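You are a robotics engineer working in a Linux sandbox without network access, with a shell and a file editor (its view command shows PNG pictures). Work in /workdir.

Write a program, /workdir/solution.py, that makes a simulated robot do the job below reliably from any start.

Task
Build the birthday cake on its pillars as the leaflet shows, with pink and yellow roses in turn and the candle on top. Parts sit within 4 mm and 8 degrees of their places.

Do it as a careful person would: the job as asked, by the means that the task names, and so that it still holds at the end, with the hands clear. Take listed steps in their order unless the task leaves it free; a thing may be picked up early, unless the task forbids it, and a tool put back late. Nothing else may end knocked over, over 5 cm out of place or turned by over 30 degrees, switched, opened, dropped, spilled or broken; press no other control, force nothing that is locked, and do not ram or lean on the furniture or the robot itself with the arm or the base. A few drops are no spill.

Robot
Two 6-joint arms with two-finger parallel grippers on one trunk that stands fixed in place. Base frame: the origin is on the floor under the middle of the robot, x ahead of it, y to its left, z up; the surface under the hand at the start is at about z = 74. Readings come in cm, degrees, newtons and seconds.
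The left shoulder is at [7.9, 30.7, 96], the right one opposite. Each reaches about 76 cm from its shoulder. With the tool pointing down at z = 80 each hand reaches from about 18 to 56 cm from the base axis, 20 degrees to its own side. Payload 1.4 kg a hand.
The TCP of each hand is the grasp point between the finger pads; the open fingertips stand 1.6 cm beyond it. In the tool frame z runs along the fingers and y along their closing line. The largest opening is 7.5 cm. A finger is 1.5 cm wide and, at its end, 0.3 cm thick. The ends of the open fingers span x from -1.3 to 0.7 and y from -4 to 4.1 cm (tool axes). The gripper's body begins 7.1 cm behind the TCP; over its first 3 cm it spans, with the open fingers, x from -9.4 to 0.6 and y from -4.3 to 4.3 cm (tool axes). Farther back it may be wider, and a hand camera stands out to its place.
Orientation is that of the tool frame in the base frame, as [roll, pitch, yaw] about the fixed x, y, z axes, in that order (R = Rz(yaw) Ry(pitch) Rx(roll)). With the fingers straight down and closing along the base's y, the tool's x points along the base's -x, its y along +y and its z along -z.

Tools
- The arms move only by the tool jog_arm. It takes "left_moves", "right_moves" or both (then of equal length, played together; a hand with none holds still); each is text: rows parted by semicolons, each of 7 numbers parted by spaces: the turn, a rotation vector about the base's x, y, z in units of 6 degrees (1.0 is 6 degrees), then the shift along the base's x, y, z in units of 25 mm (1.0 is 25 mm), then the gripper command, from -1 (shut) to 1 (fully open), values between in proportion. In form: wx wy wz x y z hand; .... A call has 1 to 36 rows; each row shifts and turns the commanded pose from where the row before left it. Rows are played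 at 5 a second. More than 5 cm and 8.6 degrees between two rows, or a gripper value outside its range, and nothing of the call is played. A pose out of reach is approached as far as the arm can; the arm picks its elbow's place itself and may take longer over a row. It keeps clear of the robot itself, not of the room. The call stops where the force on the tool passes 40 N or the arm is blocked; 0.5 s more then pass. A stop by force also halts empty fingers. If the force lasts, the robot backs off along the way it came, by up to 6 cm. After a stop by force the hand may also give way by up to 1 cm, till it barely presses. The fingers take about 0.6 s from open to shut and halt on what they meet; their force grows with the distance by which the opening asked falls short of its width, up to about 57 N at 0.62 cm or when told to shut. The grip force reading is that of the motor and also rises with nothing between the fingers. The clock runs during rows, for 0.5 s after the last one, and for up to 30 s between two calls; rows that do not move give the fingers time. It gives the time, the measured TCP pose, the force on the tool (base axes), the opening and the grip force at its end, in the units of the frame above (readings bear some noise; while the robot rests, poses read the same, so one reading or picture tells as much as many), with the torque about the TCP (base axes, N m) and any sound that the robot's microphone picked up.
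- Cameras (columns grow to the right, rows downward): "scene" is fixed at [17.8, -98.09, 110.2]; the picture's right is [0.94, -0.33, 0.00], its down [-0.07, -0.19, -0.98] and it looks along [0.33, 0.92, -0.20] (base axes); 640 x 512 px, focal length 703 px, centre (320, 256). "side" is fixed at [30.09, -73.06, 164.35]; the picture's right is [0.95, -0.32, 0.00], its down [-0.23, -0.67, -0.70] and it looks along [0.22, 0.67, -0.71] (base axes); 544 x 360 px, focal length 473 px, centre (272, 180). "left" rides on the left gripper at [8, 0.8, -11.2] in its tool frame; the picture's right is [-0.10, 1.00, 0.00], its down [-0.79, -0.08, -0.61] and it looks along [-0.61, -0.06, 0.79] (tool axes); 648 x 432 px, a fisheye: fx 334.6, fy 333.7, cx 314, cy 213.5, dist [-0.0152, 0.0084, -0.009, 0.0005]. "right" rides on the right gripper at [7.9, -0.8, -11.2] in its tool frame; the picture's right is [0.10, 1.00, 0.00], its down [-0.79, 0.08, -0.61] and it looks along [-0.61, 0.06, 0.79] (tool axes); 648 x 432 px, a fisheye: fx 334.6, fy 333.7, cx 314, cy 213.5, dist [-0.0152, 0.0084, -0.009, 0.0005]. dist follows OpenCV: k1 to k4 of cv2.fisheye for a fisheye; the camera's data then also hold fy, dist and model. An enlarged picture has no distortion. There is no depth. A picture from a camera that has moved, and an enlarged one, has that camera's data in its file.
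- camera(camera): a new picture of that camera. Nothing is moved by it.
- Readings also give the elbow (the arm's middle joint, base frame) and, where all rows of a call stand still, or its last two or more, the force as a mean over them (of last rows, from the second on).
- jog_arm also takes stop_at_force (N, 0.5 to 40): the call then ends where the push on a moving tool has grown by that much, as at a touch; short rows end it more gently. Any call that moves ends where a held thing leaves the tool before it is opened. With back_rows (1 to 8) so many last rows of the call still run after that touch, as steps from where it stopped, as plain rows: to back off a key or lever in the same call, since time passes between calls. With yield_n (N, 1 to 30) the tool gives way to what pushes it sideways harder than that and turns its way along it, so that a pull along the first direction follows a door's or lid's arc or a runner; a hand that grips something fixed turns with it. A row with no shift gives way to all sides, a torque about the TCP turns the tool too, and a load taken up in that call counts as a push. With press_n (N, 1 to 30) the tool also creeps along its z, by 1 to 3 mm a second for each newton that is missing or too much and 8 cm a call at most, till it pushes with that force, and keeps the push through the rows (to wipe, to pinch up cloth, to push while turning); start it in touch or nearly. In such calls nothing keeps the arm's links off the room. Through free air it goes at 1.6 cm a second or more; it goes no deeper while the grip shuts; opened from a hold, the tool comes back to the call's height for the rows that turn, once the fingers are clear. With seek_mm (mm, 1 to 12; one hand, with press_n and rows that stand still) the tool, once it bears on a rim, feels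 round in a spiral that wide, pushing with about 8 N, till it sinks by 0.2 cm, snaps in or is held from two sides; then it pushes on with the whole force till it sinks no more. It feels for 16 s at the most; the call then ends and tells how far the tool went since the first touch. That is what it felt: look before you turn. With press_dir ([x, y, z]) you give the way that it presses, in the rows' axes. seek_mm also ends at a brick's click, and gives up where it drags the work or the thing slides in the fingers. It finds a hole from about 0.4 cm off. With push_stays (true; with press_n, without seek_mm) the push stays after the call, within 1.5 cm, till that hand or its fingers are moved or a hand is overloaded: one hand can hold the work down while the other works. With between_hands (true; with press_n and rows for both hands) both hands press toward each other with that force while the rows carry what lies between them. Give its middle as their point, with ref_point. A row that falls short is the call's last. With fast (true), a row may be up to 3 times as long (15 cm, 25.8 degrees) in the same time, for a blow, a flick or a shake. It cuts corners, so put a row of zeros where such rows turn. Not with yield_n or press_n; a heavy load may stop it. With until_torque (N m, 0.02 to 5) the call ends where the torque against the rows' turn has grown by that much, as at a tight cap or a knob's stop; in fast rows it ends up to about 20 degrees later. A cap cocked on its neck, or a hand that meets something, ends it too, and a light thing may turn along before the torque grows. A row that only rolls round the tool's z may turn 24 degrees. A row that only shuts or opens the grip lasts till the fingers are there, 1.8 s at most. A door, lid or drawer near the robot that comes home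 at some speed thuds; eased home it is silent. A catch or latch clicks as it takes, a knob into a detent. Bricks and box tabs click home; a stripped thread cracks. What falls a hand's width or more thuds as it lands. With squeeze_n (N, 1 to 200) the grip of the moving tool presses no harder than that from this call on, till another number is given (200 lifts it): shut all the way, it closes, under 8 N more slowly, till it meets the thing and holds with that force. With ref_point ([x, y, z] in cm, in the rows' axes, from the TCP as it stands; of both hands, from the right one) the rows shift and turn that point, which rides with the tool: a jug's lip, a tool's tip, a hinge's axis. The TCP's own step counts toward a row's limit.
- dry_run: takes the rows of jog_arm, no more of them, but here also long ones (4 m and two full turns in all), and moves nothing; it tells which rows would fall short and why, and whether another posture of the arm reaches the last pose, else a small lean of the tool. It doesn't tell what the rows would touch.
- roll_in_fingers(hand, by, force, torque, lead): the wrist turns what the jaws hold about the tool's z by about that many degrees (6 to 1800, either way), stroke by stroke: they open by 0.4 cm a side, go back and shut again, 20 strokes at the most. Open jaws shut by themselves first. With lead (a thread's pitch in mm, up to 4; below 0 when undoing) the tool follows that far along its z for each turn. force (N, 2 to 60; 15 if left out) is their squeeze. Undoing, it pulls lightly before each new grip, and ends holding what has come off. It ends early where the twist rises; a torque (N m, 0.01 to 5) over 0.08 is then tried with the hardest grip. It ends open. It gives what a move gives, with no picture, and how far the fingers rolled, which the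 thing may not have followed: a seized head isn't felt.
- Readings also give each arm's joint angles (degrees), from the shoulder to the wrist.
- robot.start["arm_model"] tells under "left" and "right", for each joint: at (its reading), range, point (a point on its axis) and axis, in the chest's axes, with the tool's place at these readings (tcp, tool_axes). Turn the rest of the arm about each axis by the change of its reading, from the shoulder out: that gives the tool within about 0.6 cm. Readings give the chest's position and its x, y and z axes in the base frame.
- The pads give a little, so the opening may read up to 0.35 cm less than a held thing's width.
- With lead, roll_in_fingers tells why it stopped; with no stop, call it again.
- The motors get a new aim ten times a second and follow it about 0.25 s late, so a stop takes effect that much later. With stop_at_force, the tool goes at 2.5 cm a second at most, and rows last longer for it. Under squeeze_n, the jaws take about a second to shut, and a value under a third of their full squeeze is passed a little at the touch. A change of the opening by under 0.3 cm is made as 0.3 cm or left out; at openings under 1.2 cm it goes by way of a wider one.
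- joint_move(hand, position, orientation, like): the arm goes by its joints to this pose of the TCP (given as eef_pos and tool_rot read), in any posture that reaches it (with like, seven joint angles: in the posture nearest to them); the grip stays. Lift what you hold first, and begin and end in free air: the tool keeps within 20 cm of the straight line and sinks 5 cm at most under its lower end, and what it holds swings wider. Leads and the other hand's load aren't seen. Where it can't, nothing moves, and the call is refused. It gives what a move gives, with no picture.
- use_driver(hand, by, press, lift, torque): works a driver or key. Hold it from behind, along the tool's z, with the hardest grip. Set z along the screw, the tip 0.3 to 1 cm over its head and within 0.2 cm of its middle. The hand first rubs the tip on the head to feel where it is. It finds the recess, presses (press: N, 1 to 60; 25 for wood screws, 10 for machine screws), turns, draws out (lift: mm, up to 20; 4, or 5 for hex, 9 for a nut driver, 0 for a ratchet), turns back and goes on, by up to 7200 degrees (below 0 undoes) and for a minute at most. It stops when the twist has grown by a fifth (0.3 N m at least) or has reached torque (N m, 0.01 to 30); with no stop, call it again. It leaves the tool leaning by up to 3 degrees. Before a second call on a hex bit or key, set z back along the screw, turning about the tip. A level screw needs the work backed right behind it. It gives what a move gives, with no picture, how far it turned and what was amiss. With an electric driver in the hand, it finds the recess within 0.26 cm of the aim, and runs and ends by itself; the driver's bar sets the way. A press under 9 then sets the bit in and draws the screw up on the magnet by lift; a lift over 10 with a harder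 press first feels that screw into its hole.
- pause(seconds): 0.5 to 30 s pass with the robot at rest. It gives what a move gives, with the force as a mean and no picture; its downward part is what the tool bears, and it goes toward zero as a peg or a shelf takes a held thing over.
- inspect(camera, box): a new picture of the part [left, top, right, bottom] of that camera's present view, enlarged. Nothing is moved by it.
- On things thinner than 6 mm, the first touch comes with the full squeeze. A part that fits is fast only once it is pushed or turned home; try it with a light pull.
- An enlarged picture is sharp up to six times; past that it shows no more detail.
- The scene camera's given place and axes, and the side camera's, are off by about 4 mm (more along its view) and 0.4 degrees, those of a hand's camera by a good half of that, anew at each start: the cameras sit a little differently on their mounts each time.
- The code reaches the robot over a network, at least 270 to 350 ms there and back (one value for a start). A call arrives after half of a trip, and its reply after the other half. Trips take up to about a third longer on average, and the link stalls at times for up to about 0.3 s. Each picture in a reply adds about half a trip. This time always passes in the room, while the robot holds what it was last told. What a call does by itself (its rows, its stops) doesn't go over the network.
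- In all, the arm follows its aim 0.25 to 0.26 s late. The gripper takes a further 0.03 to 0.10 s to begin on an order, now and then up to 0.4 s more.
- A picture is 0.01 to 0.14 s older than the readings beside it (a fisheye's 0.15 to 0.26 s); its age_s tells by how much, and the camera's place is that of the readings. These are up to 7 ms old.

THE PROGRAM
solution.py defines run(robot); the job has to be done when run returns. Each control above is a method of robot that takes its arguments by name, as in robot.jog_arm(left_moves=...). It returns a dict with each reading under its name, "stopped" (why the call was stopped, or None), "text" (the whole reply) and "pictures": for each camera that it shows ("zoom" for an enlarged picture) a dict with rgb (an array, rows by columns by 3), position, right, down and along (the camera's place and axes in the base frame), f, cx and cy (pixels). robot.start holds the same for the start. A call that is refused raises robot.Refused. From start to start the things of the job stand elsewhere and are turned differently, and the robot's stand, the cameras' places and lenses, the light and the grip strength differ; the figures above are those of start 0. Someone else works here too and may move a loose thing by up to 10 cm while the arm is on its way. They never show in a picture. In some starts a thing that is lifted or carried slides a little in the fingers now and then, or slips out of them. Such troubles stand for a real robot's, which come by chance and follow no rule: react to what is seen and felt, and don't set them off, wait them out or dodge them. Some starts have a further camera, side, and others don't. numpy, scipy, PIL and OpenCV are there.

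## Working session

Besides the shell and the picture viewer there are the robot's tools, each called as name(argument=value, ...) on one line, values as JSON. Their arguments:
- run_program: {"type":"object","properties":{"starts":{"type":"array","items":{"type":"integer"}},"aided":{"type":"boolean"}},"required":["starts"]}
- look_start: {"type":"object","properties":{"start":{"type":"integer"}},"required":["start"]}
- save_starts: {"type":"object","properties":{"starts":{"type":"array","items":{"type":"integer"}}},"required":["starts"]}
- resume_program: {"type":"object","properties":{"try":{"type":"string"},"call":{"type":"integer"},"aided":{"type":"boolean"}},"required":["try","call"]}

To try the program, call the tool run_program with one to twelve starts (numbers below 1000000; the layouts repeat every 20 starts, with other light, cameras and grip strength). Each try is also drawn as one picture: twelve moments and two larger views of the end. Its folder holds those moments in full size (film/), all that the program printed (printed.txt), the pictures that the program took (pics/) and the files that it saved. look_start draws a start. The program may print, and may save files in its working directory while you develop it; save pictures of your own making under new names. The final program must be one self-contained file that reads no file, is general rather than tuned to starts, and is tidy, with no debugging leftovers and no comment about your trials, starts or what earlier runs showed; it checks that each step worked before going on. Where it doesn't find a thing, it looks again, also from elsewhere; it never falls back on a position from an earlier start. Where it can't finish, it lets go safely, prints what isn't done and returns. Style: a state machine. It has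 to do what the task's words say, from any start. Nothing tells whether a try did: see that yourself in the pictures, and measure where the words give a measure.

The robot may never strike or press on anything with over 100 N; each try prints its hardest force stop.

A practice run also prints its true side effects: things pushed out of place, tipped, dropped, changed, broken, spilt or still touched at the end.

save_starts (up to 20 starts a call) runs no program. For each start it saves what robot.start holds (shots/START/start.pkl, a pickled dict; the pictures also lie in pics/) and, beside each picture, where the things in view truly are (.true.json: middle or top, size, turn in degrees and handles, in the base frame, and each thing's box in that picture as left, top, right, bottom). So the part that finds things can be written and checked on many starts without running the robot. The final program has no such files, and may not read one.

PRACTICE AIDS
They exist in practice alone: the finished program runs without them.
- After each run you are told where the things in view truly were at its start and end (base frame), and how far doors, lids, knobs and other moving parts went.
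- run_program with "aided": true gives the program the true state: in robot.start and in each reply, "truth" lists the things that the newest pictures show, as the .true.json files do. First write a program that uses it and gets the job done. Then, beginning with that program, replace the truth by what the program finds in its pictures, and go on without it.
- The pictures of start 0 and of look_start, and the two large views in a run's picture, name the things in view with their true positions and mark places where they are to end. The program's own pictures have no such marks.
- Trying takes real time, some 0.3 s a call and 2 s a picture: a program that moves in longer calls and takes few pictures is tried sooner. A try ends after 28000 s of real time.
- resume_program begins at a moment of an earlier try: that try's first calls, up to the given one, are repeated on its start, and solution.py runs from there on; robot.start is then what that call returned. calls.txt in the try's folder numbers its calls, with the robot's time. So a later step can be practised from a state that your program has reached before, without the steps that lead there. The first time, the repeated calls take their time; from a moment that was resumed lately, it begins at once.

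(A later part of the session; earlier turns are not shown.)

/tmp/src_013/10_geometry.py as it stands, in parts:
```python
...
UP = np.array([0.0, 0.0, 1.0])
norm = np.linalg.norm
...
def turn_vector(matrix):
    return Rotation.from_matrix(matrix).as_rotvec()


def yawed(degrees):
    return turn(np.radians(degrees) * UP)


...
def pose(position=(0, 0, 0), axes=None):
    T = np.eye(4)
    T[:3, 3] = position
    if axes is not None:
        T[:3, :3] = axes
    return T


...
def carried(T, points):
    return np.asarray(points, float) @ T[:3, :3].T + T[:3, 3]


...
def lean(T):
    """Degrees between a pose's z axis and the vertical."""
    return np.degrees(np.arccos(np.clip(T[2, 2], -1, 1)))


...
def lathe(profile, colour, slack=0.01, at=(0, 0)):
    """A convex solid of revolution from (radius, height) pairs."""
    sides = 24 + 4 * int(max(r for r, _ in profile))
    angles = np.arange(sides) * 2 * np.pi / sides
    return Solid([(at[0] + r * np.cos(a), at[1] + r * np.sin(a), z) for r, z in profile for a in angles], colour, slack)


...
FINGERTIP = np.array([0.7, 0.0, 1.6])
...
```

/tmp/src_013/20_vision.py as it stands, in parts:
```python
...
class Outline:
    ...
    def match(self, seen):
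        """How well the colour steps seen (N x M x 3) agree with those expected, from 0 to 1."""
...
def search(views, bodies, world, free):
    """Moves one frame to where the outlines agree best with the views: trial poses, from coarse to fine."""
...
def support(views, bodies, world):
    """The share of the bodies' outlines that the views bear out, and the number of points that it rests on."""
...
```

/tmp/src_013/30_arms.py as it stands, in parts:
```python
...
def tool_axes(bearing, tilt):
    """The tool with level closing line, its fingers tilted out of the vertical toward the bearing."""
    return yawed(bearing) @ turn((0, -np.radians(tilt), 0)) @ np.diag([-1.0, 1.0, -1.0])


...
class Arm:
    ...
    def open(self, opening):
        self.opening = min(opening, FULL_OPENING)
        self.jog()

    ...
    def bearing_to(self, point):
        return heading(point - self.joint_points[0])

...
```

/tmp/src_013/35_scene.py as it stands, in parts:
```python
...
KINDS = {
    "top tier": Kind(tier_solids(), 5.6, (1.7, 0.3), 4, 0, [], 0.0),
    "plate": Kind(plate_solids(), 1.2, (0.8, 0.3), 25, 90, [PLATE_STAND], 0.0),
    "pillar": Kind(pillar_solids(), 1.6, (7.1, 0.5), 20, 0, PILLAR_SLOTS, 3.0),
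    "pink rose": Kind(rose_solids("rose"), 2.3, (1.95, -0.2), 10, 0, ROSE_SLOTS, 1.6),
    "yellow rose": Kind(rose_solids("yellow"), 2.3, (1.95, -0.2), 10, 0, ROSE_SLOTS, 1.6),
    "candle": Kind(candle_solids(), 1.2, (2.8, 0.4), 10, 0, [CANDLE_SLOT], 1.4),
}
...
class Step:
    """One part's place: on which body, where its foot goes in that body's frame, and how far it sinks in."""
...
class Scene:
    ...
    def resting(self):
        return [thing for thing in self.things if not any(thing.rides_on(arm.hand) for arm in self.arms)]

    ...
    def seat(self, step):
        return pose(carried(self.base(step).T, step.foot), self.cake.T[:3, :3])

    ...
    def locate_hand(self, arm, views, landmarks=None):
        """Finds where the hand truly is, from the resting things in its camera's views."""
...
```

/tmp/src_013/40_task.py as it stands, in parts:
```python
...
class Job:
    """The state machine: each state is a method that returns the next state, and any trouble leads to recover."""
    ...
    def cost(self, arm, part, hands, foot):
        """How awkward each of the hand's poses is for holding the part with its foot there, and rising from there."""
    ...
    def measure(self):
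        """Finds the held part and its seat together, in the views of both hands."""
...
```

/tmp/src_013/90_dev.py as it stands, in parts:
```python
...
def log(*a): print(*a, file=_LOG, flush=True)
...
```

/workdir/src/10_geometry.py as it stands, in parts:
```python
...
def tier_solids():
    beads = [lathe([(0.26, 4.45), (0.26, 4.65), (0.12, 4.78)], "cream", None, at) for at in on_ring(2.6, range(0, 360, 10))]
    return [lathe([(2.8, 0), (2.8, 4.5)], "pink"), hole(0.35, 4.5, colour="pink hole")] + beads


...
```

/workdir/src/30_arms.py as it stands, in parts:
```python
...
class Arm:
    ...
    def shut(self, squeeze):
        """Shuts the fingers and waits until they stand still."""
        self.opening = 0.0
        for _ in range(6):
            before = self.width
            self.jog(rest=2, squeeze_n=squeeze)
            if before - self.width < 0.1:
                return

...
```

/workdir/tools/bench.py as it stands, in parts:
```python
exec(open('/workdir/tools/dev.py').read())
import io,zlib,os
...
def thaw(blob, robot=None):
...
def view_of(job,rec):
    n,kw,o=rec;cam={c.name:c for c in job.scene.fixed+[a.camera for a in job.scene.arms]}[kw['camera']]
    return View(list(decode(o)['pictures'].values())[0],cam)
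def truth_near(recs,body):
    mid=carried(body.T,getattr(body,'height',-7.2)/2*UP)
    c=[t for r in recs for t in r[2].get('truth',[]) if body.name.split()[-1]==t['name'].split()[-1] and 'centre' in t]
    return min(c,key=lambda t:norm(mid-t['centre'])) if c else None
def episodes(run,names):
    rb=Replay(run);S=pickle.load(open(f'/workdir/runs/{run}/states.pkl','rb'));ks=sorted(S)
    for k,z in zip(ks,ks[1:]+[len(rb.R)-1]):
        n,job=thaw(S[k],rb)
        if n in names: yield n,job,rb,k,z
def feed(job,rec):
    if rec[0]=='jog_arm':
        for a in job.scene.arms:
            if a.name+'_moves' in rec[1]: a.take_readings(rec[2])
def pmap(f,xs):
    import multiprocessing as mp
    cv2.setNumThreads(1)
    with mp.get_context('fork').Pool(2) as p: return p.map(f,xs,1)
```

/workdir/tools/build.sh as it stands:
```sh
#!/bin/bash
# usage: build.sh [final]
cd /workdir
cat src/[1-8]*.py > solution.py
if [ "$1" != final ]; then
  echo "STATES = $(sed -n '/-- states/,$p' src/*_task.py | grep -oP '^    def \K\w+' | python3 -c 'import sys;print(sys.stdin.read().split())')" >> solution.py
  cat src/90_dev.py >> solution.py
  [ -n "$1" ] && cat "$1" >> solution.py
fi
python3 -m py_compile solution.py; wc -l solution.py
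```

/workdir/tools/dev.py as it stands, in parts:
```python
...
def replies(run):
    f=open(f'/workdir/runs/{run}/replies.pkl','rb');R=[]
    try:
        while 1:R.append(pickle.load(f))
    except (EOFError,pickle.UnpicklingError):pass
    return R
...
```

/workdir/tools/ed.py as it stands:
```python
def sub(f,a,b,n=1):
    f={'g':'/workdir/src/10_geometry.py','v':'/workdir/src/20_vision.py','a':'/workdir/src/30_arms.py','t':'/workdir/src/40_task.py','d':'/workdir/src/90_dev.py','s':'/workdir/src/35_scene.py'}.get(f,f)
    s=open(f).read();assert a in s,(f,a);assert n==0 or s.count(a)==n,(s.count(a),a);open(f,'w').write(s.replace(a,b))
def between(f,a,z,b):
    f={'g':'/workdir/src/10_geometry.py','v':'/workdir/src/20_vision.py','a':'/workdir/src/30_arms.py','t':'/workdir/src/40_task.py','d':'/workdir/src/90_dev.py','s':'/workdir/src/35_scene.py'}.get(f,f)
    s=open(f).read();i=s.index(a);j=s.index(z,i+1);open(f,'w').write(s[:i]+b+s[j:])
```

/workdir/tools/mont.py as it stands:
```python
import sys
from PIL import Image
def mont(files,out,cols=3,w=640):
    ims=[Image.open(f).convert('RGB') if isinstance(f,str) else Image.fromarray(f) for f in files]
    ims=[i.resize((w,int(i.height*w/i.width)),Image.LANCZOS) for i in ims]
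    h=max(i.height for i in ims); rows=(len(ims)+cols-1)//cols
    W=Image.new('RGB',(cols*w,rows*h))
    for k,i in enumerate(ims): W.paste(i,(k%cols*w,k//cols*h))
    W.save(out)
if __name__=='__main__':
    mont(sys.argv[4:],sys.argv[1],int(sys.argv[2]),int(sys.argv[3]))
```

run_program(starts=[105,3,17], aided=true)

```text
start 105: the program ran to its end; ended at 247 s after 154 calls; force stops 0; side effects: cake tier is still touched; picture: runs/015_start105/film.png
truly, at the start (base frame, cm): cake pillar middle [65.3, 23.0, 80.4], turned -90.0 degrees; cake pillar middle [65.3, 29.0, 80.4], turned -90.0 degrees; cake pillar middle [65.3, -29.0, 80.4], turned -90.0 degrees; cake pillar middle [65.3, -23.0, 80.4], turned -90.0 degrees; pink sugar rose middle [45.3, 16.0, 76.8], turned -90.0 degrees; yellow sugar rose middle [45.3, 22.5, 76.8], turned -90.0 degrees; pink sugar rose middle [45.3, -22.5, 76.8], turned -90.0 degrees; yellow sugar rose middle [45.3, -16.0, 76.8], turned -90.0 degrees; pink sugar rose middle [45.3, 29.0, 76.8], turned -90.0 degrees; yellow sugar rose middle [45.3, -29.0, 76.8], turned -90.0 degrees; tier plate middle [55.3, 22.0, 77.5], turned -90.0 degrees; pink top tier middle [55.3, -19.0, 77.0], turned -90.0 degrees; blue candle middle [55.3, -29.0, 78.5], turned -90.0 degrees; iced cake middle [53.3, 0.0, 78.4], turned -90.0 degrees; blue work board middle [55.3, 0.0, 75.9], turned -90.0 degrees
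truly, at the end (base frame, cm): cake pillar middle [65.3, 23.0, 80.4], turned -90.0 degrees; cake pillar middle [65.3, 29.0, 80.4], turned -90.0 degrees; cake pillar middle [65.3, -29.0, 80.4], turned -90.0 degrees; cake pillar middle [65.3, -23.0, 80.4], turned -90.0 degrees; pink sugar rose middle [45.3, 16.0, 76.8], turned -90.0 degrees; yellow sugar rose middle [45.3, 22.5, 76.8], turned -90.0 degrees; pink sugar rose middle [45.3, -22.5, 76.8], turned -90.0 degrees; yellow sugar rose middle [45.3, -16.0, 76.8], turned -90.0 degrees; pink sugar rose middle [45.3, 29.0, 76.8], turned -90.0 degrees; yellow sugar rose middle [45.3, -29.0, 76.8], turned -90.0 degrees; tier plate middle [55.3, 22.0, 77.5], turned -90.0 degrees; pink top tier middle [29.8, -25.7, 99.4], turned -98.0 degrees; blue candle middle [55.3, -29.0, 78.5], turned -90.0 degrees; iced cake middle [53.3, 0.0, 78.4], turned -90.0 degrees; blue work board middle [55.3, 0.0, 75.9], turned -90.0 degrees
approach: the top tier is not where it was
grip: the right arm stopped: stopped in row 4 (right hand): the held thing left the tool; the commanded pose is now the measured one
choose: no top tier is seen
choose: no top tier is seen
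choose: no top tier is seen
choose: no top tier is seen
choose: no top tier is seen
choose: no top tier is seen
Not placed: top tier

start 3: the program ran to its end; ended at 168 s after 99 calls; force stops 0; side effects: none; picture: runs/015_start3/film.png
truly, at the start (base frame, cm): cake pillar middle [65.3, 23.0, 80.4], turned -90.0 degrees; cake pillar middle [65.3, 29.0, 80.4], turned -90.0 degrees; cake pillar middle [65.3, -29.0, 80.4], turned -90.0 degrees; cake pillar middle [65.3, -23.0, 80.4], turned -90.0 degrees; pink sugar rose middle [45.3, 16.0, 76.8], turned -90.0 degrees; yellow sugar rose middle [45.3, 22.5, 76.8], turned -90.0 degrees; pink sugar rose middle [45.3, -22.5, 76.8], turned -90.0 degrees; yellow sugar rose middle [45.3, -16.0, 76.8], turned -90.0 degrees; pink sugar rose middle [45.3, 29.0, 76.8], turned -90.0 degrees; yellow sugar rose middle [45.3, -29.0, 76.8], turned -90.0 degrees; tier plate middle [55.3, 22.0, 77.5], turned -90.0 degrees; pink top tier middle [55.3, -19.0, 77.0], turned -90.0 degrees; blue candle middle [55.3, -29.0, 78.5], turned -90.0 degrees; iced cake middle [53.3, 0.0, 78.4], turned -90.0 degrees; blue work board middle [55.3, 0.0, 75.9], turned -90.0 degrees
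truly, at the end (base frame, cm): cake pillar middle [65.3, 23.0, 80.4], turned -90.0 degrees; cake pillar middle [65.3, 29.0, 80.4], turned -90.0 degrees; cake pillar middle [65.3, -29.0, 80.4], turned -90.0 degrees; cake pillar middle [65.3, -23.0, 80.4], turned -90.0 degrees; pink sugar rose middle [45.3, 16.0, 76.8], turned -90.0 degrees; yellow sugar rose middle [45.3, 22.5, 76.8], turned -90.0 degrees; pink sugar rose middle [45.3, -22.5, 76.8], turned -90.0 degrees; yellow sugar rose middle [45.3, -16.0, 76.8], turned -90.0 degrees; pink sugar rose middle [45.3, 29.0, 76.8], turned -90.0 degrees; yellow sugar rose middle [45.3, -29.0, 76.8], turned -90.0 degrees; tier plate middle [55.3, 22.0, 77.5], turned -90.0 degrees; pink top tier middle [55.3, -19.2, 77.0], turned -93.0 degrees; blue candle middle [55.3, -29.0, 78.5], turned -90.0 degrees; iced cake middle [53.3, 0.0, 78.4], turned -90.0 degrees; blue work board middle [55.3, 0.0, 75.9], turned -90.0 degrees; cake leaflet middle [82.4, 5.4, 87.3], turned -89.0 degrees
ask 5.8:5.7/0.1 5.5:5.43/1.4 5.4:5.4/0.9 5.35:5.24/5.5 5.3:5.24/5.7 5.3:5.24/5.8 5.25:5.22/5.6 5.25:5.24/5.5 5.2:5.22/5.9 5.2:5.22/5.2
from 6.0:5.22/5.3 5.8:5.21/5.7 5.7:5.21/5.4 5.6:5.26/3.8 5.5:5.19/6.8 5.4:5.19/6.6 5.3:5.21/5.7

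start 17: the program ran to its end; ended at 269 s after 170 calls; force stops 0; side effects: cake tier is still touched; picture: runs/015_start17/film.png
truly, at the start (base frame, cm): cake pillar middle [65.3, 23.0, 80.4], turned -90.0 degrees; cake pillar middle [65.3, 29.0, 80.4], turned -90.0 degrees; cake pillar middle [65.3, -29.0, 80.4], turned -90.0 degrees; cake pillar middle [65.3, -23.0, 80.4], turned -90.0 degrees; pink sugar rose middle [45.3, 16.0, 76.8], turned -90.0 degrees; yellow sugar rose middle [45.3, 22.5, 76.8], turned -90.0 degrees; pink sugar rose middle [45.3, -22.5, 76.8], turned -90.0 degrees; yellow sugar rose middle [45.3, -16.0, 76.8], turned -90.0 degrees; pink sugar rose middle [45.3, 29.0, 76.8], turned -90.0 degrees; yellow sugar rose middle [45.3, -29.0, 76.8], turned -90.0 degrees; tier plate middle [55.3, 22.0, 77.5], turned -90.0 degrees; pink top tier middle [55.3, -19.0, 77.0], turned -90.0 degrees; blue candle middle [55.3, -29.0, 78.5], turned -90.0 degrees; iced cake middle [53.3, 0.0, 78.4], turned -90.0 degrees; blue work board middle [55.3, 0.0, 75.9], turned -90.0 degrees
truly, at the end (base frame, cm): cake pillar middle [65.3, 23.0, 80.4], turned -90.0 degrees; cake pillar middle [65.3, 29.0, 80.4], turned -90.0 degrees; cake pillar middle [65.3, -29.0, 80.4], turned -90.0 degrees; cake pillar middle [65.3, -23.0, 80.4], turned -90.0 degrees; pink sugar rose middle [45.3, 16.0, 76.8], turned -90.0 degrees; yellow sugar rose middle [45.3, 22.5, 76.8], turned -90.0 degrees; pink sugar rose middle [45.3, -22.5, 76.8], turned -90.0 degrees; yellow sugar rose middle [45.3, -16.0, 76.8], turned -90.0 degrees; pink sugar rose middle [45.3, 29.0, 76.8], turned -90.0 degrees; yellow sugar rose middle [45.3, -29.0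, 76.8], turned -90.0 degrees; tier plate middle [55.3, 22.0, 77.5], turned -90.0 degrees; pink top tier middle [29.7, -26.0, 99.6], turned -102.0 degrees; blue candle middle [55.3, -29.0, 78.5], turned -90.0 degrees; iced cake middle [53.3, 0.0, 78.4], turned -90.0 degrees; blue work board middle [55.3, 0.0, 75.9], turned -90.0 degrees
grip: the right arm stopped: stopped in row 3 (right hand): the held thing left the tool; the commanded pose is now the measured one
choose: no top tier is seen
choose: no top tier is seen
choose: no top tier is seen
choose: no top tier is seen
choose: no top tier is seen
choose: no top tier is seen
choose: no top tier is seen
Not placed: top tier
```

```bash
cd /workdir && cat > /tmp/t4.py <<'E'
import warnings;warnings.simplefilter('ignore')
exec(open('/workdir/tools/dev.py').read())
for d in sys.argv[1:]:
    o=[]
    for n,kw,r in replies(d):
        if n=='jog_arm' and 'squeeze_n' in kw and 'right_moves' in kw:
            o.append('%.2f>%s/%s%s'%((float(kw['right_moves'].split()[-1])+1)*3.75,r['right_gripper_width'],r['right_grasp_force'],'!' if r['stopped'] else ''))
    print(d,*o)
E
python /tmp/t4.py 015_start105 015_start17
cat > /tmp/x_squeeze.py <<'E'

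def leaflet_steps():
    return [Step("top tier", "cake", (0, 0, 0), 1.0)]
def grip(self):
    arm, part = self.arm, self.part
    def rows(ws, **k):
        r = self.robot.jog_arm(right_moves="; ".join("0 0 0 0 0 0 %.4f" % (w / 3.75 - 1) for w in ws), **k)
        return f"{r['right_gripper_width']}/{r['right_grasp_force']}" + ("!" if r["stopped"] else "")
    out = []
    for w in (5.45, 5.4, 5.35, 5.3, 5.25, 5.2):
        rows([6.6] * 3, squeeze_n=200); rows([w + .4] * 3); out.append(f"{w}:" + rows([w] * 5))
    print("plain", *out); out = []
    for n in (1, 1, 2, 2, 3, 3, 4, 4):
        rows([7.5] * 3); rows([0] * 5, squeeze_n=n); out.append(f"{n}N:" + rows([0] * 3))
    print("squeeze", *out)
    arm.open(part.kind.width + 1.5)
    return None
Job.grip = grip
E
tools/build.sh /tmp/x_squeeze.py
```

```text
015_start105 5.80>5.73/0.1 5.50>5.45/1.8 5.40>5.43/2.0 5.35>5.28/6.4 5.30>5.19/10.0!
015_start17 5.80>5.69/0.0 5.50>5.42/0.9 5.40>5.42/1.2 5.35>5.26/5.6 5.30>5.23/7.8 5.30>5.26/7.0 5.25>5.26/6.1!
1480 solution.py
```

run_program(starts=[105,3,17], aided=true)

```text
start 105: the program ran to its end; ended at 115 s after 58 calls; force stops 0; side effects: none; picture: runs/016_start105/film.png
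truly, at the start (base frame, cm): cake pillar middle [65.3, 23.0, 80.4], turned -90.0 degrees; cake pillar middle [65.3, 29.0, 80.4], turned -90.0 degrees; cake pillar middle [65.3, -29.0, 80.4], turned -90.0 degrees; cake pillar middle [65.3, -23.0, 80.4], turned -90.0 degrees; pink sugar rose middle [45.3, 16.0, 76.8], turned -90.0 degrees; yellow sugar rose middle [45.3, 22.5, 76.8], turned -90.0 degrees; pink sugar rose middle [45.3, -22.5, 76.8], turned -90.0 degrees; yellow sugar rose middle [45.3, -16.0, 76.8], turned -90.0 degrees; pink sugar rose middle [45.3, 29.0, 76.8], turned -90.0 degrees; yellow sugar rose middle [45.3, -29.0, 76.8], turned -90.0 degrees; tier plate middle [55.3, 22.0, 77.5], turned -90.0 degrees; pink top tier middle [55.3, -19.0, 77.0], turned -90.0 degrees; blue candle middle [55.3, -29.0, 78.5], turned -90.0 degrees; iced cake middle [53.3, 0.0, 78.4], turned -90.0 degrees; blue work board middle [55.3, 0.0, 75.9], turned -90.0 degrees
truly, at the end (base frame, cm): cake pillar middle [65.3, 23.0, 80.4], turned -90.0 degrees; cake pillar middle [65.3, 29.0, 80.4], turned -90.0 degrees; cake pillar middle [65.3, -29.0, 80.4], turned -90.0 degrees; cake pillar middle [65.3, -23.0, 80.4], turned -90.0 degrees; pink sugar rose middle [45.3, 16.0, 76.8], turned -90.0 degrees; yellow sugar rose middle [45.3, 22.5, 76.8], turned -90.0 degrees; pink sugar rose middle [45.3, -22.5, 76.8], turned -90.0 degrees; yellow sugar rose middle [45.3, -16.0, 76.8], turned -90.0 degrees; pink sugar rose middle [45.3, 29.0, 76.8], turned -90.0 degrees; yellow sugar rose middle [45.3, -29.0, 76.8], turned -90.0 degrees; tier plate middle [55.3, 22.0, 77.5], turned -90.0 degrees; pink top tier middle [55.3, -19.0, 77.0], turned -92.0 degrees; blue candle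 middle [55.3, -29.0, 78.5], turned -90.0 degrees; iced cake middle [53.3, 0.0, 78.4], turned -90.0 degrees; blue work board middle [55.3, 0.0, 75.9], turned -90.0 degrees; cake leaflet middle [81.8, 2.2, 87.3], turned -88.0 degrees
plain 5.45:5.5/0.4 5.4:5.42/1.4 5.35:5.36/2.1 5.3:5.31/2.2! 5.25:5.26/4.1 5.2:5.19/6.1!
squeeze 1N:5.4/0.7 1N:5.4/0.5 2N:5.21/5.4 2N:5.21/5.6 3N:5.21/5.0 3N:5.22/4.9 4N:5.21/5.0 4N:5.21/4.4

start 3: the program ran to its end; ended at 112 s after 59 calls; force stops 0; side effects: none; picture: runs/016_start3/film.png
truly, at the start (base frame, cm): cake pillar middle [65.3, 23.0, 80.4], turned -90.0 degrees; cake pillar middle [65.3, 29.0, 80.4], turned -90.0 degrees; cake pillar middle [65.3, -29.0, 80.4], turned -90.0 degrees; cake pillar middle [65.3, -23.0, 80.4], turned -90.0 degrees; pink sugar rose middle [45.3, 16.0, 76.8], turned -90.0 degrees; yellow sugar rose middle [45.3, 22.5, 76.8], turned -90.0 degrees; pink sugar rose middle [45.3, -22.5, 76.8], turned -90.0 degrees; yellow sugar rose middle [45.3, -16.0, 76.8], turned -90.0 degrees; pink sugar rose middle [45.3, 29.0, 76.8], turned -90.0 degrees; yellow sugar rose middle [45.3, -29.0, 76.8], turned -90.0 degrees; tier plate middle [55.3, 22.0, 77.5], turned -90.0 degrees; pink top tier middle [55.3, -19.0, 77.0], turned -90.0 degrees; blue candle middle [55.3, -29.0, 78.5], turned -90.0 degrees; iced cake middle [53.3, 0.0, 78.4], turned -90.0 degrees; blue work board middle [55.3, 0.0, 75.9], turned -90.0 degrees
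truly, at the end (base frame, cm): cake pillar middle [65.3, 23.0, 80.4], turned -90.0 degrees; cake pillar middle [65.3, 29.0, 80.4], turned -90.0 degrees; cake pillar middle [65.3, -29.0, 80.4], turned -90.0 degrees; cake pillar middle [65.3, -23.0, 80.4], turned -90.0 degrees; pink sugar rose middle [45.3, 16.0, 76.8], turned -90.0 degrees; yellow sugar rose middle [45.3, 22.5, 76.8], turned -90.0 degrees; pink sugar rose middle [45.3, -22.5, 76.8], turned -90.0 degrees; yellow sugar rose middle [45.3, -16.0, 76.8], turned -90.0 degrees; pink sugar rose middle [45.3, 29.0, 76.8], turned -90.0 degrees; yellow sugar rose middle [45.3, -29.0, 76.8], turned -90.0 degrees; tier plate middle [55.3, 22.0, 77.5], turned -90.0 degrees; pink top tier middle [55.2, -19.1, 77.0], turned -92.0 degrees; blue candle middle [55.3, -29.0, 78.5], turned -90.0 degrees; iced cake middle [53.3, 0.0, 78.4], turned -90.0 degrees; blue work board middle [55.3, 0.0, 75.9], turned -90.0 degrees; cake leaflet middle [82.4, 5.4, 87.3], turned -89.0 degrees
plain 5.45:5.5/0.2 5.4:5.42/0.7 5.35:5.38/2.3 5.3:5.33/3.2 5.25:5.31/3.8 5.2:5.29/4.1
squeeze 1N:5.4/1.1 1N:5.4/0.9 2N:5.24/6.4 2N:5.33/2.0 3N:5.24/5.7 3N:5.24/5.5 4N:5.24/5.7 4N:5.24/4.7

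start 17: the program ran to its end; ended at 114 s after 58 calls; force stops 0; side effects: none; picture: runs/016_start17/film.png
truly, at the start (base frame, cm): cake pillar middle [65.3, 23.0, 80.4], turned -90.0 degrees; cake pillar middle [65.3, 29.0, 80.4], turned -90.0 degrees; cake pillar middle [65.3, -29.0, 80.4], turned -90.0 degrees; cake pillar middle [65.3, -23.0, 80.4], turned -90.0 degrees; pink sugar rose middle [45.3, 16.0, 76.8], turned -90.0 degrees; yellow sugar rose middle [45.3, 22.5, 76.8], turned -90.0 degrees; pink sugar rose middle [45.3, -22.5, 76.8], turned -90.0 degrees; yellow sugar rose middle [45.3, -16.0, 76.8], turned -90.0 degrees; pink sugar rose middle [45.3, 29.0, 76.8], turned -90.0 degrees; yellow sugar rose middle [45.3, -29.0, 76.8], turned -90.0 degrees; tier plate middle [55.3, 22.0, 77.5], turned -90.0 degrees; pink top tier middle [55.3, -19.0, 77.0], turned -90.0 degrees; blue candle middle [55.3, -29.0, 78.5], turned -90.0 degrees; iced cake middle [53.3, 0.0, 78.4], turned -90.0 degrees; blue work board middle [55.3, 0.0, 75.9], turned -90.0 degrees
truly, at the end (base frame, cm): cake pillar middle [65.3, 23.0, 80.4], turned -90.0 degrees; cake pillar middle [65.3, 29.0, 80.4], turned -90.0 degrees; cake pillar middle [65.3, -29.0, 80.4], turned -90.0 degrees; cake pillar middle [65.3, -23.0, 80.4], turned -90.0 degrees; pink sugar rose middle [45.3, 16.0, 76.8], turned -90.0 degrees; yellow sugar rose middle [45.3, 22.5, 76.8], turned -90.0 degrees; pink sugar rose middle [45.3, -22.5, 76.8], turned -90.0 degrees; yellow sugar rose middle [45.3, -16.0, 76.8], turned -90.0 degrees; pink sugar rose middle [45.3, 29.0, 76.8], turned -90.0 degrees; yellow sugar rose middle [45.3, -29.0, 76.8], turned -90.0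 degrees; tier plate middle [55.3, 22.0, 77.5], turned -90.0 degrees; pink top tier middle [55.3, -19.0, 77.0], turned -92.0 degrees; blue candle middle [55.3, -29.0, 78.5], turned -90.0 degrees; iced cake middle [53.3, 0.0, 78.4], turned -90.0 degrees; blue work board middle [55.3, 0.0, 75.9], turned -90.0 degrees; cake leaflet middle [82.0, -1.8, 87.3], turned -89.0 degrees
plain 5.45:5.5/0.7 5.4:5.42/1.1 5.35:5.38/2.3 5.3:5.34/3.8 5.25:5.3/4.4 5.2:5.3/5.0
squeeze 1N:5.42/1.2 1N:5.42/0.6 2N:5.23/6.3 2N:5.23/6.8 3N:5.23/5.5 3N:5.23/6.2 4N:5.23/5.4 4N:5.23/6.2
```

```bash
cd /workdir && cat > tools/drift.py <<'E'
import re,glob,collections,sys,numpy as np
np.set_printoptions(suppress=True,linewidth=200,precision=2)
num=lambda s:np.array(s.split(),float)
S={'pillar':6,'rose':1.6,'plate':.8,'tier':2.7,'candle':1.4}
R=collections.defaultdict(list)
for f in sorted(g for p in sys.argv[1:] for g in glob.glob(f'/workdir/runs/{p}*')):
    st=None;hand={};cur=None
    for l in open(f+'/log.txt'):
        m=re.match(r'([A-Z_]+) t=\S+ call=\S+ cpu=\S+ ?([a-z ]*)(\[.*\] (\w)\w+ bearing (\S+))?',l)
        if m:
            st=m[1];kind=(m[2].split() or [''])[-1];a=m[4]
            if st=='ENTER':
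                sh=np.array([7.9,30.7 if a=='l' else -30.7]);u=hand[a][:2]-sh;u/=np.linalg.norm(u);B=np.array([[*u,0],[-u[1],u[0],0],[0,0,1]])
                cur=[B@(hand[a]+base)-(0,0,S[kind])];R[kind].append(cur)
        m=re.search(r'jog#\d+ (.) hand \[(.*?)\]',l)
        if m:
            hand[m[1]]=num(m[2])
            if st=='ENTER':cur.append(B@(hand[a]+base)-(0,0,S[kind]))
        m=re.match(r'\s+measure off \[(.*?)\]',l)
        if m: base=num(m[1])-hand[a]
for k,v in R.items():
    print(k,len(v))
    for i in range(4):
        x=np.array([c[i] for c in v if len(c)>i]);print('  ',i,len(x),'mean',x.mean(0),'sd',x.std(0),'max',np.abs(x[:,:2]).max(0))
E
python tools/drift.py 013
```

```text
pillar 32
   0 32 mean [-0.02  0.03  0.37] sd [0.05 0.09 0.09] max [0.18 0.3 ]
   1 32 mean [-0.02  0.01  0.12] sd [0.06 0.11 0.13] max [0.15 0.3 ]
   2 32 mean [-0.02  0.01 -0.23] sd [0.05 0.1  0.13] max [0.15 0.25]
   3 32 mean [-0.01  0.01 -0.55] sd [0.05 0.09 0.14] max [0.12 0.2 ]
rose 49
   0 49 mean [-0.03  0.    0.35] sd [0.06 0.12 0.08] max [0.17 0.28]
   1 49 mean [-0.05 -0.    0.11] sd [0.07 0.11 0.11] max [0.19 0.28]
   2 49 mean [-0.03  0.   -0.22] sd [0.06 0.12 0.12] max [0.19 0.27]
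   3 49 mean [-0.02 -0.01 -0.55] sd [0.06 0.11 0.11] max [0.16 0.24]
plate 8
   0 8 mean [-0.03  0.06  0.37] sd [0.03 0.09 0.08] max [0.09 0.17]
   1 8 mean [-0.08  0.05  0.08] sd [0.03 0.1  0.08] max [0.13 0.19]
   2 8 mean [-0.06  0.07 -0.24] sd [0.05 0.11 0.08] max [0.14 0.22]
   3 8 mean [-0.02  0.07 -0.55] sd [0.04 0.12 0.03] max [0.09 0.2 ]
tier 8
   0 8 mean [ 0.   -0.    0.39] sd [0.02 0.11 0.09] max [0.04 0.19]
   1 8 mean [-0.06 -0.01  0.03] sd [0.06 0.11 0.19] max [0.18 0.18]
   2 8 mean [-0.06 -0.01 -0.32] sd [0.04 0.11 0.12] max [0.12 0.23]
   3 7 mean [-0.02 -0.   -0.53] sd [0.03 0.1  0.09] max [0.05 0.16]
candle 8
   0 8 mean [ 0.03 -0.04  0.4 ] sd [0.03 0.08 0.08] max [0.06 0.16]
   1 8 mean [-0.05 -0.01  0.02] sd [0.07 0.09 0.11] max [0.19 0.18]
   2 8 mean [-0.02 -0.02 -0.32] sd [0.04 0.09 0.07] max [0.07 0.17]
   3 8 mean [-0.02 -0.02 -0.67] sd [0.06 0.09 0.1 ] max [0.12 0.14]
```

```bash
cd /workdir && cat > tools/drift.py <<'E'
import warnings;warnings.simplefilter('ignore')
exec(open('/workdir/tools/bench.py').read())
import collections
def one(run):
    out=[]
    for n,job,rb,k,z in episodes(run,['enter']):
        u=yawed(job.arm.bearing_to(job.seat[:3,3])).T
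        cur=[u@(job.part.position-job.seat[:3,3])-job.step.sinks*UP]
        for r in rb.R[k+1:z+1]:
            if r[0]=='jog_arm': feed(job,r);cur.append(u@(job.part.position-job.seat[:3,3])-job.step.sinks*UP)
        S=pickle.load(open(f'/workdir/runs/{run}/states.pkl','rb'));_,j2=thaw(S[z])
        out.append((job.step.name.split()[-1],cur,u@(j2.part.position-j2.seat[:3,3])-job.step.sinks*UP-cur[-1]))
    return out
R=collections.defaultdict(list)
for o in pmap(one,[os.path.basename(g) for p in sys.argv[1:] for g in sorted(glob.glob(f'/workdir/runs/{p}*'))]):
    for k,c,d in o:R[k].append((c,d))
for k,v in R.items():
    print(k,len(v))
    for i in range(4):
        x=np.array([c[i] for c,d in v if len(c)>i]);print('  ',i,len(x),'mean',x.mean(0),'sd',x.std(0),'max',np.abs(x[:,:2]).max(0))
    x=np.array([d for c,d in v]);print('   seen-dead reckoning','mean',x.mean(0),'sd',x.std(0),'max',np.abs(x).max(0))
E
python tools/drift.py 013
```

```text
pillar 32
   0 32 mean [-0.01  0.01  0.38] sd [0.03 0.03 0.07] max [0.06 0.07]
   1 32 mean [-0.01 -0.01  0.13] sd [0.07 0.04 0.08] max [0.15 0.09]
   2 32 mean [-0.   -0.01 -0.22] sd [0.05 0.04 0.09] max [0.16 0.1 ]
   3 32 mean [ 0.01 -0.01 -0.55] sd [0.03 0.04 0.09] max [0.07 0.08]
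   seen-dead reckoning mean [0.   0.01 0.04] sd [0.03 0.07 0.08] max [0.08 0.15 0.32]
rose 49
   0 49 mean [-0.   -0.    0.39] sd [0.03 0.03 0.08] max [0.08 0.07]
   1 49 mean [-0.02 -0.    0.16] sd [0.05 0.03 0.09] max [0.15 0.08]
   2 49 mean [ 0.    0.   -0.17] sd [0.05 0.03 0.1 ] max [0.13 0.08]
   3 49 mean [ 0.01 -0.01 -0.5 ] sd [0.06 0.03 0.1 ] max [0.32 0.09]
   seen-dead reckoning mean [ 0.02 -0.01  0.04] sd [0.08 0.05 0.07] max [0.39 0.13 0.34]
plate 8
   0 8 mean [0.   0.   0.37] sd [0.02 0.03 0.09] max [0.04 0.07]
   1 8 mean [-0.05 -0.02  0.08] sd [0.05 0.03 0.08] max [0.13 0.07]
   2 8 mean [-0.03  0.01 -0.24] sd [0.06 0.03 0.08] max [0.11 0.06]
   3 8 mean [ 0.01  0.01 -0.55] sd [0.04 0.02 0.05] max [0.09 0.04]
   seen-dead reckoning mean [-0.01 -0.02  0.05] sd [0.02 0.05 0.03] max [0.04 0.07 0.11]
tier 8
   0 8 mean [ 0.01 -0.01  0.4 ] sd [0.02 0.04 0.08] max [0.04 0.06]
   1 8 mean [-0.06 -0.01  0.04] sd [0.06 0.02 0.15] max [0.15 0.05]
   2 8 mean [-0.05 -0.01 -0.3 ] sd [0.03 0.04 0.11] max [0.11 0.07]
   3 7 mean [-0.   -0.01 -0.53] sd [0.02 0.03 0.07] max [0.05 0.05]
   seen-dead reckoning mean [0.01 0.03 0.03] sd [0.03 0.08 0.03] max [0.07 0.2  0.09]
candle 8
   0 8 mean [ 0.02 -0.01  0.39] sd [0.02 0.04 0.07] max [0.06 0.06]
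   1 8 mean [-0.06  0.02  0.03] sd [0.05 0.02 0.09] max [0.13 0.05]
   2 8 mean [-0.03  0.01 -0.32] sd [0.03 0.02 0.07] max [0.08 0.05]
   3 8 mean [-0.04  0.01 -0.67] sd [0.04 0.04 0.1 ] max [0.1  0.08]
   seen-dead reckoning mean [ 0.01 -0.03  0.01] sd [0.02 0.04 0.04] max [0.05 0.1  0.08]
```

```bash
cd /workdir && grep -B6 -A14 "sup 0.66" runs/013_start6/log.txt | cut -c1-200; grep -B9 -A12 "spent 2.9" runs/013_start105/log.txt | cut -c1-200
```

```text
    hand r err [ 0.27 -0.35 -0.58] [ 1.14  3.31 -1.16] sup 0.90 864
    hand l err [0.27 0.47 0.25] [ 1.73  0.02 -0.37] sup 0.96 700
    near pillar [56.03 -2.44 82.65] lean 0.7 share 0.91/201 spent 0.2  est-true [0.35 0.23 0.4 ] tilt 0 yaw -65.0 o013
    measure off [ 0.   -0.24  6.25] lean 0.7 yaw 24.8 local [5.94 0.04 6.12] cake [53.64  0.19 82.4 ] 0.0 ['0.84/125', '0.95/77'] est-true [0.36 0.21 0.4 ] tilt 0 yaw -65.0
      jog#81 r hand [56.   -2.26 91.44] miss [0.06 0.   0.11] F [-1.1  0.1 -0.8] w 1.51
      jog#82 r hand [55.91 -2.22 91.36] miss [-0.05  0.04 -0.01] F [-0.7 -0.2 -0.6] w 1.51
    hand r err [ 0.33 -0.52 -0.67] [ 1.03  3.47 -0.96] sup 0.66 861
    hand l err [0.28 0.48 0.25] [ 1.75 -0.   -0.37] sup 0.95 700
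    near pillar [56.09 -2.15 82.6 ] lean 0.2 share 0.88/205 spent 0.2  est-true [0.37 0.35 0.44] tilt 0 yaw -66.0 o014
    measure off [ 0.02 -0.08  6.15] lean 0.2 yaw 24.3 local [5.94 0.03 6.13] cake [53.67  0.32 82.45] -0.1 ['0.86/125', '0.96/76'] est-true [0.36 0.33 0.45] tilt 0 yaw -66.0
      jog#86 r hand [56.05 -2.13 91.5 ] miss [0.09 0.01 0.12] F [-0.7 -0.4 -0.5] w 1.51
      jog#87 r hand [55.83 -2.16 91.22] miss [-0.12  0.   -0.21] F [ 2.4  0.5 -0.7] w 1.51
      jog#88 r hand [55.92 -2.18 91.33] miss [ 0.05 -0.02  0.05] F [ 1.4  1.7 -0.4] w 1.51
ENTER t=143.9 call=88 cpu=26 pillar [ 2.4 -2.4 -6. ] right bearing 21 tilt 45
      jog#89 r hand [55.84 -2.2  91.  ] miss [-0.08 -0.03  0.02] F [-1.   0.1  0.1] w 1.51
      jog#90 r hand [55.94 -2.18 90.72] miss [ 0.05 -0.    0.07] F [-0.5 -0.1  0.6] w 1.51
      jog#91 r hand [55.92 -2.18 90.29] miss [-0.01 -0.01 -0.08] F [-0.4  0.4 -0.6] w 1.51
    hand r err [ 0.38 -0.32 -0.52] [ 1.36  3.53 -1.04] sup 0.92 860
    hand l err [0.37 0.62 0.29] [ 1.87 -0.01 -0.3 ] sup 0.95 676
    near pillar [56.08 -2.17 82.03] lean 0.4 share 0.84/187 spent 0.5  est-true [0.35 0.26 0.38] tilt 0 yaw -66.0 o015
    measure off [ 0.03 -0.01  5.63] lean 0.2 yaw 24.5 local [5.92 0.02 6.12] cake [53.64  0.24 82.41] -0.0 ['0.81/113', '0.95/73'] est-true [0.36 0.25 0.38] tilt 0 yaw -66.0
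    near top tier [53.62  0.38 89.85] lean 2.0 share 0.83/179 spent 2.1  est-true [ 0.35  0.21 -0.1 ] tilt 1 yaw -88.0 o087
    measure off [-0.06  0.12  3.04] lean 0.3 yaw 2.3 local [ 2.03 -0.1   2.62] cake [53.71  0.12 81.9 ] -0.1 ['0.73/89', '0.98/91'] est-true [ 0.38  0.14 -0.09] tilt 1 yaw -88.0
      jog#484 r hand [53.65  0.13 93.19] miss [ 0.02  0.   -0.05] F [ 0.3  1.5 -1.4] w 5.17
ENTER t=759.6 call=484 cpu=136 top tier [0.  0.  0.4] right bearing 15 tilt 39
      jog#485 r hand [53.5   0.08 92.81] miss [-0.14 -0.06 -0.03] F [ 1.   1.1 -0.6] w 5.17
      jog#486 r hand [53.58  0.06 92.62] miss [ 0.03 -0.04  0.16] F [-0.2 -0.3 -1. ] w 5.17
      jog#487 r hand [53.64  0.09 92.29] miss [ 0.03 -0.    0.02] F [-0.2  0.2 -1.7] w 5.17
    hand r err [ 0.16  0.05 -0.3 ] [ 0.29  0.38 -3.67] sup 0.87 950
    hand l err [ 0.59 -0.   -0.6 ] [-1.23  3.27  2.72] sup 0.93 859
    near top tier [53.69  0.31 89.05] lean 3.0 share 0.85/178 spent 2.9  est-true [ 0.32  0.2  -0.11] tilt 1 yaw -88.0 o088
    measure off [-0.05  0.18  2.24] lean 2.7 yaw 2.3 local [2.05 0.16 2.6 ] cake [53.72  0.09 81.89] -0.2 ['0.73/89', '0.99/89'] est-true [ 0.32  0.2  -0.1 ] tilt 1 yaw -88.0
INSERT t=763.9 call=490 cpu=138 top tier [0.  0.  0.4] right bearing 15 tilt 40
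      jog#491 r hand [53.62  0.05 91.36] miss [-0.05 -0.02  0.01] F [ 0.9  0.5 -0.7] w 5.17
      jog#492 r hand [53.64  0.15 90.4 ] miss [0.02 0.1  0.04] F [ 0.6 -0.2 -0.3] w 5.17
      jog#493 r hand [53.78  0.17 90.17] miss [0.14 0.02 0.11] F [0.4 0.7 1.9] w 5.17
RELEASE t=772.6 call=493 cpu=138 top tier [0.  0.  0.4] right bearing 15 tilt 40
      jog#494 r hand [53.8   0.27 90.13] miss [ 0.02  0.1  -0.04] F [-1.6 -0.3  0.1] w 6.26
      jog#495 r hand [53.81  0.26 94.55] miss [ 0.01 -0.01 -0.18] F [-1.1  0.4  0.5] w 6.26
CHECK t=776.3 call=495 cpu=138 top tier [0.  0.  0.4] right bearing 15 tilt 40
    hand r err [ 0.17 -0.1  -0.38] [ 0.39  0.24 -3.51] sup 0.89 309
    hand l err [ 0.5  -0.1  -0.62] [-1.38  3.24  2.86] sup 0.91 981
    near top tier [53.77  0.14 86.8 ] lean 0.4 share 0.99/162 spent 0.2  est-true [ 0.36  0.03 -0.05] tilt 0 yaw -89.0 o089
```

```bash
cd /workdir && cat > /tmp/t5.py <<'E'
import warnings;warnings.simplefilter('ignore')
exec(open('/workdir/tools/bench.py').read())
R=replies('013_start6')
print(R[82][2]['right_eef_pos'],[(list(r[2]['pictures'].values())[0]['position'],list(r[2]['pictures'].values())[0].get('age_s'),r[2].get('right_eef_pos')) for r in R[83:85]])
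def one(a):
    run,slack=a;out=[]
    KINDS['top tier'].solids[0].slack=slack
    for n,job,rb,k,z in episodes(run,['grip','enter']):
        if job.step.name!='top tier':continue
        rb.i=k
        if n=='grip': job.grip(); g=job.gripped
        else:
            job.gripped=g
            while rb.R[rb.i+1][0]=='jog_arm': rb.i+=1;feed(job,rb.R[rb.i])
            job.measure()
        t=truth_near(rb.R[z-1:z+1],job.part)
        d=carried(job.part.T,job.part.height/2*UP)-t['centre']-(job.scene.cake.position-(53.3,0,82))
        out.append([*d,lean(job.part.T),t['tilt']])
    return out[0]+out[-1]
for slack in (0.01,0.05,0.09):
    r=np.array(pmap(one,[(os.path.basename(g),slack) for g in sorted(glob.glob('/workdir/runs/013*'))]));print(slack,'\n',r.mean(0),'\n',r.std(0))
E
python /tmp/t5.py
```

```text
[55.62, -1.85, 91.95] [(array([43.08, -7.73, 93.24]), 0.189, None), (array([43.08, -7.74, 93.21]), 0.196, None)]
0.01 
 [ 0.38  0.1  -0.12  1.21  0.88 -0.03  0.02  0.06  0.83  1.  ] 
 [0.17 0.09 0.11 1.12 0.33 0.03 0.06 0.03 0.86 0.  ]
0.05 
 [ 0.19  0.05  0.04  2.    0.88 -0.03  0.03  0.07  0.72  1.  ] 
 [0.17 0.1  0.11 1.72 0.33 0.02 0.04 0.03 0.17 0.  ]
0.09 
 [ 0.18  0.04  0.04  0.53  0.88 -0.03  0.04  0.07  0.98  1.  ] 
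 [0.17 0.1  0.11 0.27 0.33 0.02 0.04 0.03 0.2  0.  ]
```

```bash
cd /workdir && cat > /tmp/e.py <<'E'
exec(open('/workdir/tools/ed.py').read())
sub('g','lathe([(2.8, 0), (2.8, 4.5)], "pink")','lathe([(2.8, 0), (2.8, 4.5)], "pink", 0.085)')
sub('s','(1.95, -0.2), 10,','(1.95, -0.2), 20,',2)
sub('s','(2.8, 0.4), 10,','(2.8, 0.4), 15,')
E
python /tmp/e.py; cat > /tmp/t6.py <<'E'
import warnings;warnings.simplefilter('ignore')
exec(open('/workdir/tools/bench.py').read())
for n,job,rb,k,z in episodes('013_start6',['align']):
    if k<82<z:
        rb.i=k;job.measure()
        while rb.R[rb.i+1][0]=='jog_arm': rb.i+=1;feed(job,rb.R[rb.i])
        if rb.i<82:
            job.measure()
            while rb.R[rb.i+1][0]=='jog_arm': rb.i+=1;feed(job,rb.R[rb.i])
        s=job.scene;V=[view_of(job,r) for r in rb.R[83:85]];g=job.arm.hand.T
        for vs in (V,V[:1],V[1:]):
            job.arm.hand.T=g;s.locate_hand(job.arm,vs);print(job.arm.shift_error,np.degrees(turn_vector(job.arm.turn_error)),[support([v],s.resting(),s.world) for v in V])
E
python /tmp/t6.py
```

```text
[ 0.34 -0.51 -0.68] [ 1.02  3.48 -0.94] [(np.float64(0.7074468085106383), 376), (np.float64(0.6188524590163934), 488)]
[ 0.4  -0.42 -0.62] [ 1.09  3.3  -1.16] [(np.float64(0.9090909090909091), 374), (np.float64(0.3475609756097561), 492)]
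[ 0.32 -0.45 -0.87] [ 1.13  3.14 -1.11] [(np.float64(0.493368700265252), 377), (np.float64(0.8872950819672131), 488)]
```

```bash
cd /workdir && cat > /tmp/t7.py <<'E'
import warnings;warnings.simplefilter('ignore')
exec(open('/workdir/tools/bench.py').read())
for n,job,rb,k,z in episodes('013_start19',['grip']):
    kind=job.part.kind; arm=job.arm; tilt=round(180-lean(job.grasp));bearings=np.arange(-90,91,5.);res=[]
    for T in (job.part.T,job.seat):
        axes = [tool_axes(b, tilt) for b in bearings]
        tips = [kind.tip[0] * UP + kind.tip[1] * yawed(b)[:, 0] for b in bearings]
        hands = np.array([pose(T[:3,3]) @ pose(tip - R @ FINGERTIP, R) for tip, R in zip(tips, axes)])
        res.append(job.cost(arm,job.part,hands,T[:3,3]))
    a,b=res
    print(job.step.name,np.round(job.step.foot,1),arm.name,tilt,'free %.2f'%(a.min()+b.min()),bearings[a.argmin()],bearings[b.argmin()],'same %.2f'%(a+b).min(),bearings[(a+b).argmin()])
E
python /tmp/t7.py
```

```text
pillar [ 2.4  2.4 -6. ] left 45 free 0.18 0.0 -30.0 same 0.22 -5.0
pillar [ 2.4 -2.4 -6. ] right 45 free 0.25 0.0 35.0 same 0.29 10.0
pillar [-2.4  2.4 -6. ] left 40 free 0.20 0.0 -25.0 same 0.22 -10.0
pillar [-2.4 -2.4 -6. ] right 40 free 0.27 0.0 20.0 same 0.28 10.0
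pink rose [ 5.5  3.1 -1.6] left 45 free 1.79 -15.0 5.0 same 1.80 5.0
pink rose [-5.5  3.1 -1.6] left 35 free 0.97 0.0 -15.0 same 0.97 -15.0
pink rose [-0.  -6.3 -1.6] right 35 free 1.06 10.0 45.0 same 1.13 40.0
yellow rose [ 5.5 -3.2 -1.6] right 45 free 1.91 15.0 -5.0 same 1.91 -5.0
yellow rose [-5.5 -3.2 -1.6] right 35 free 0.96 0.0 15.0 same 0.97 15.0
yellow rose [ 0.   6.3 -1.6] left 35 free 1.03 -10.0 -45.0 same 1.08 -45.0
plate [0.  0.  4.5] left 35 free 0.52 -10.0 -35.0 same 0.55 -30.0
top tier [0.  0.  0.4] right 40 free 0.26 15.0 20.0 same 0.27 20.0
candle [0.  0.  3.1] right 40 free 0.21 0.0 35.0 same 0.25 25.0
```

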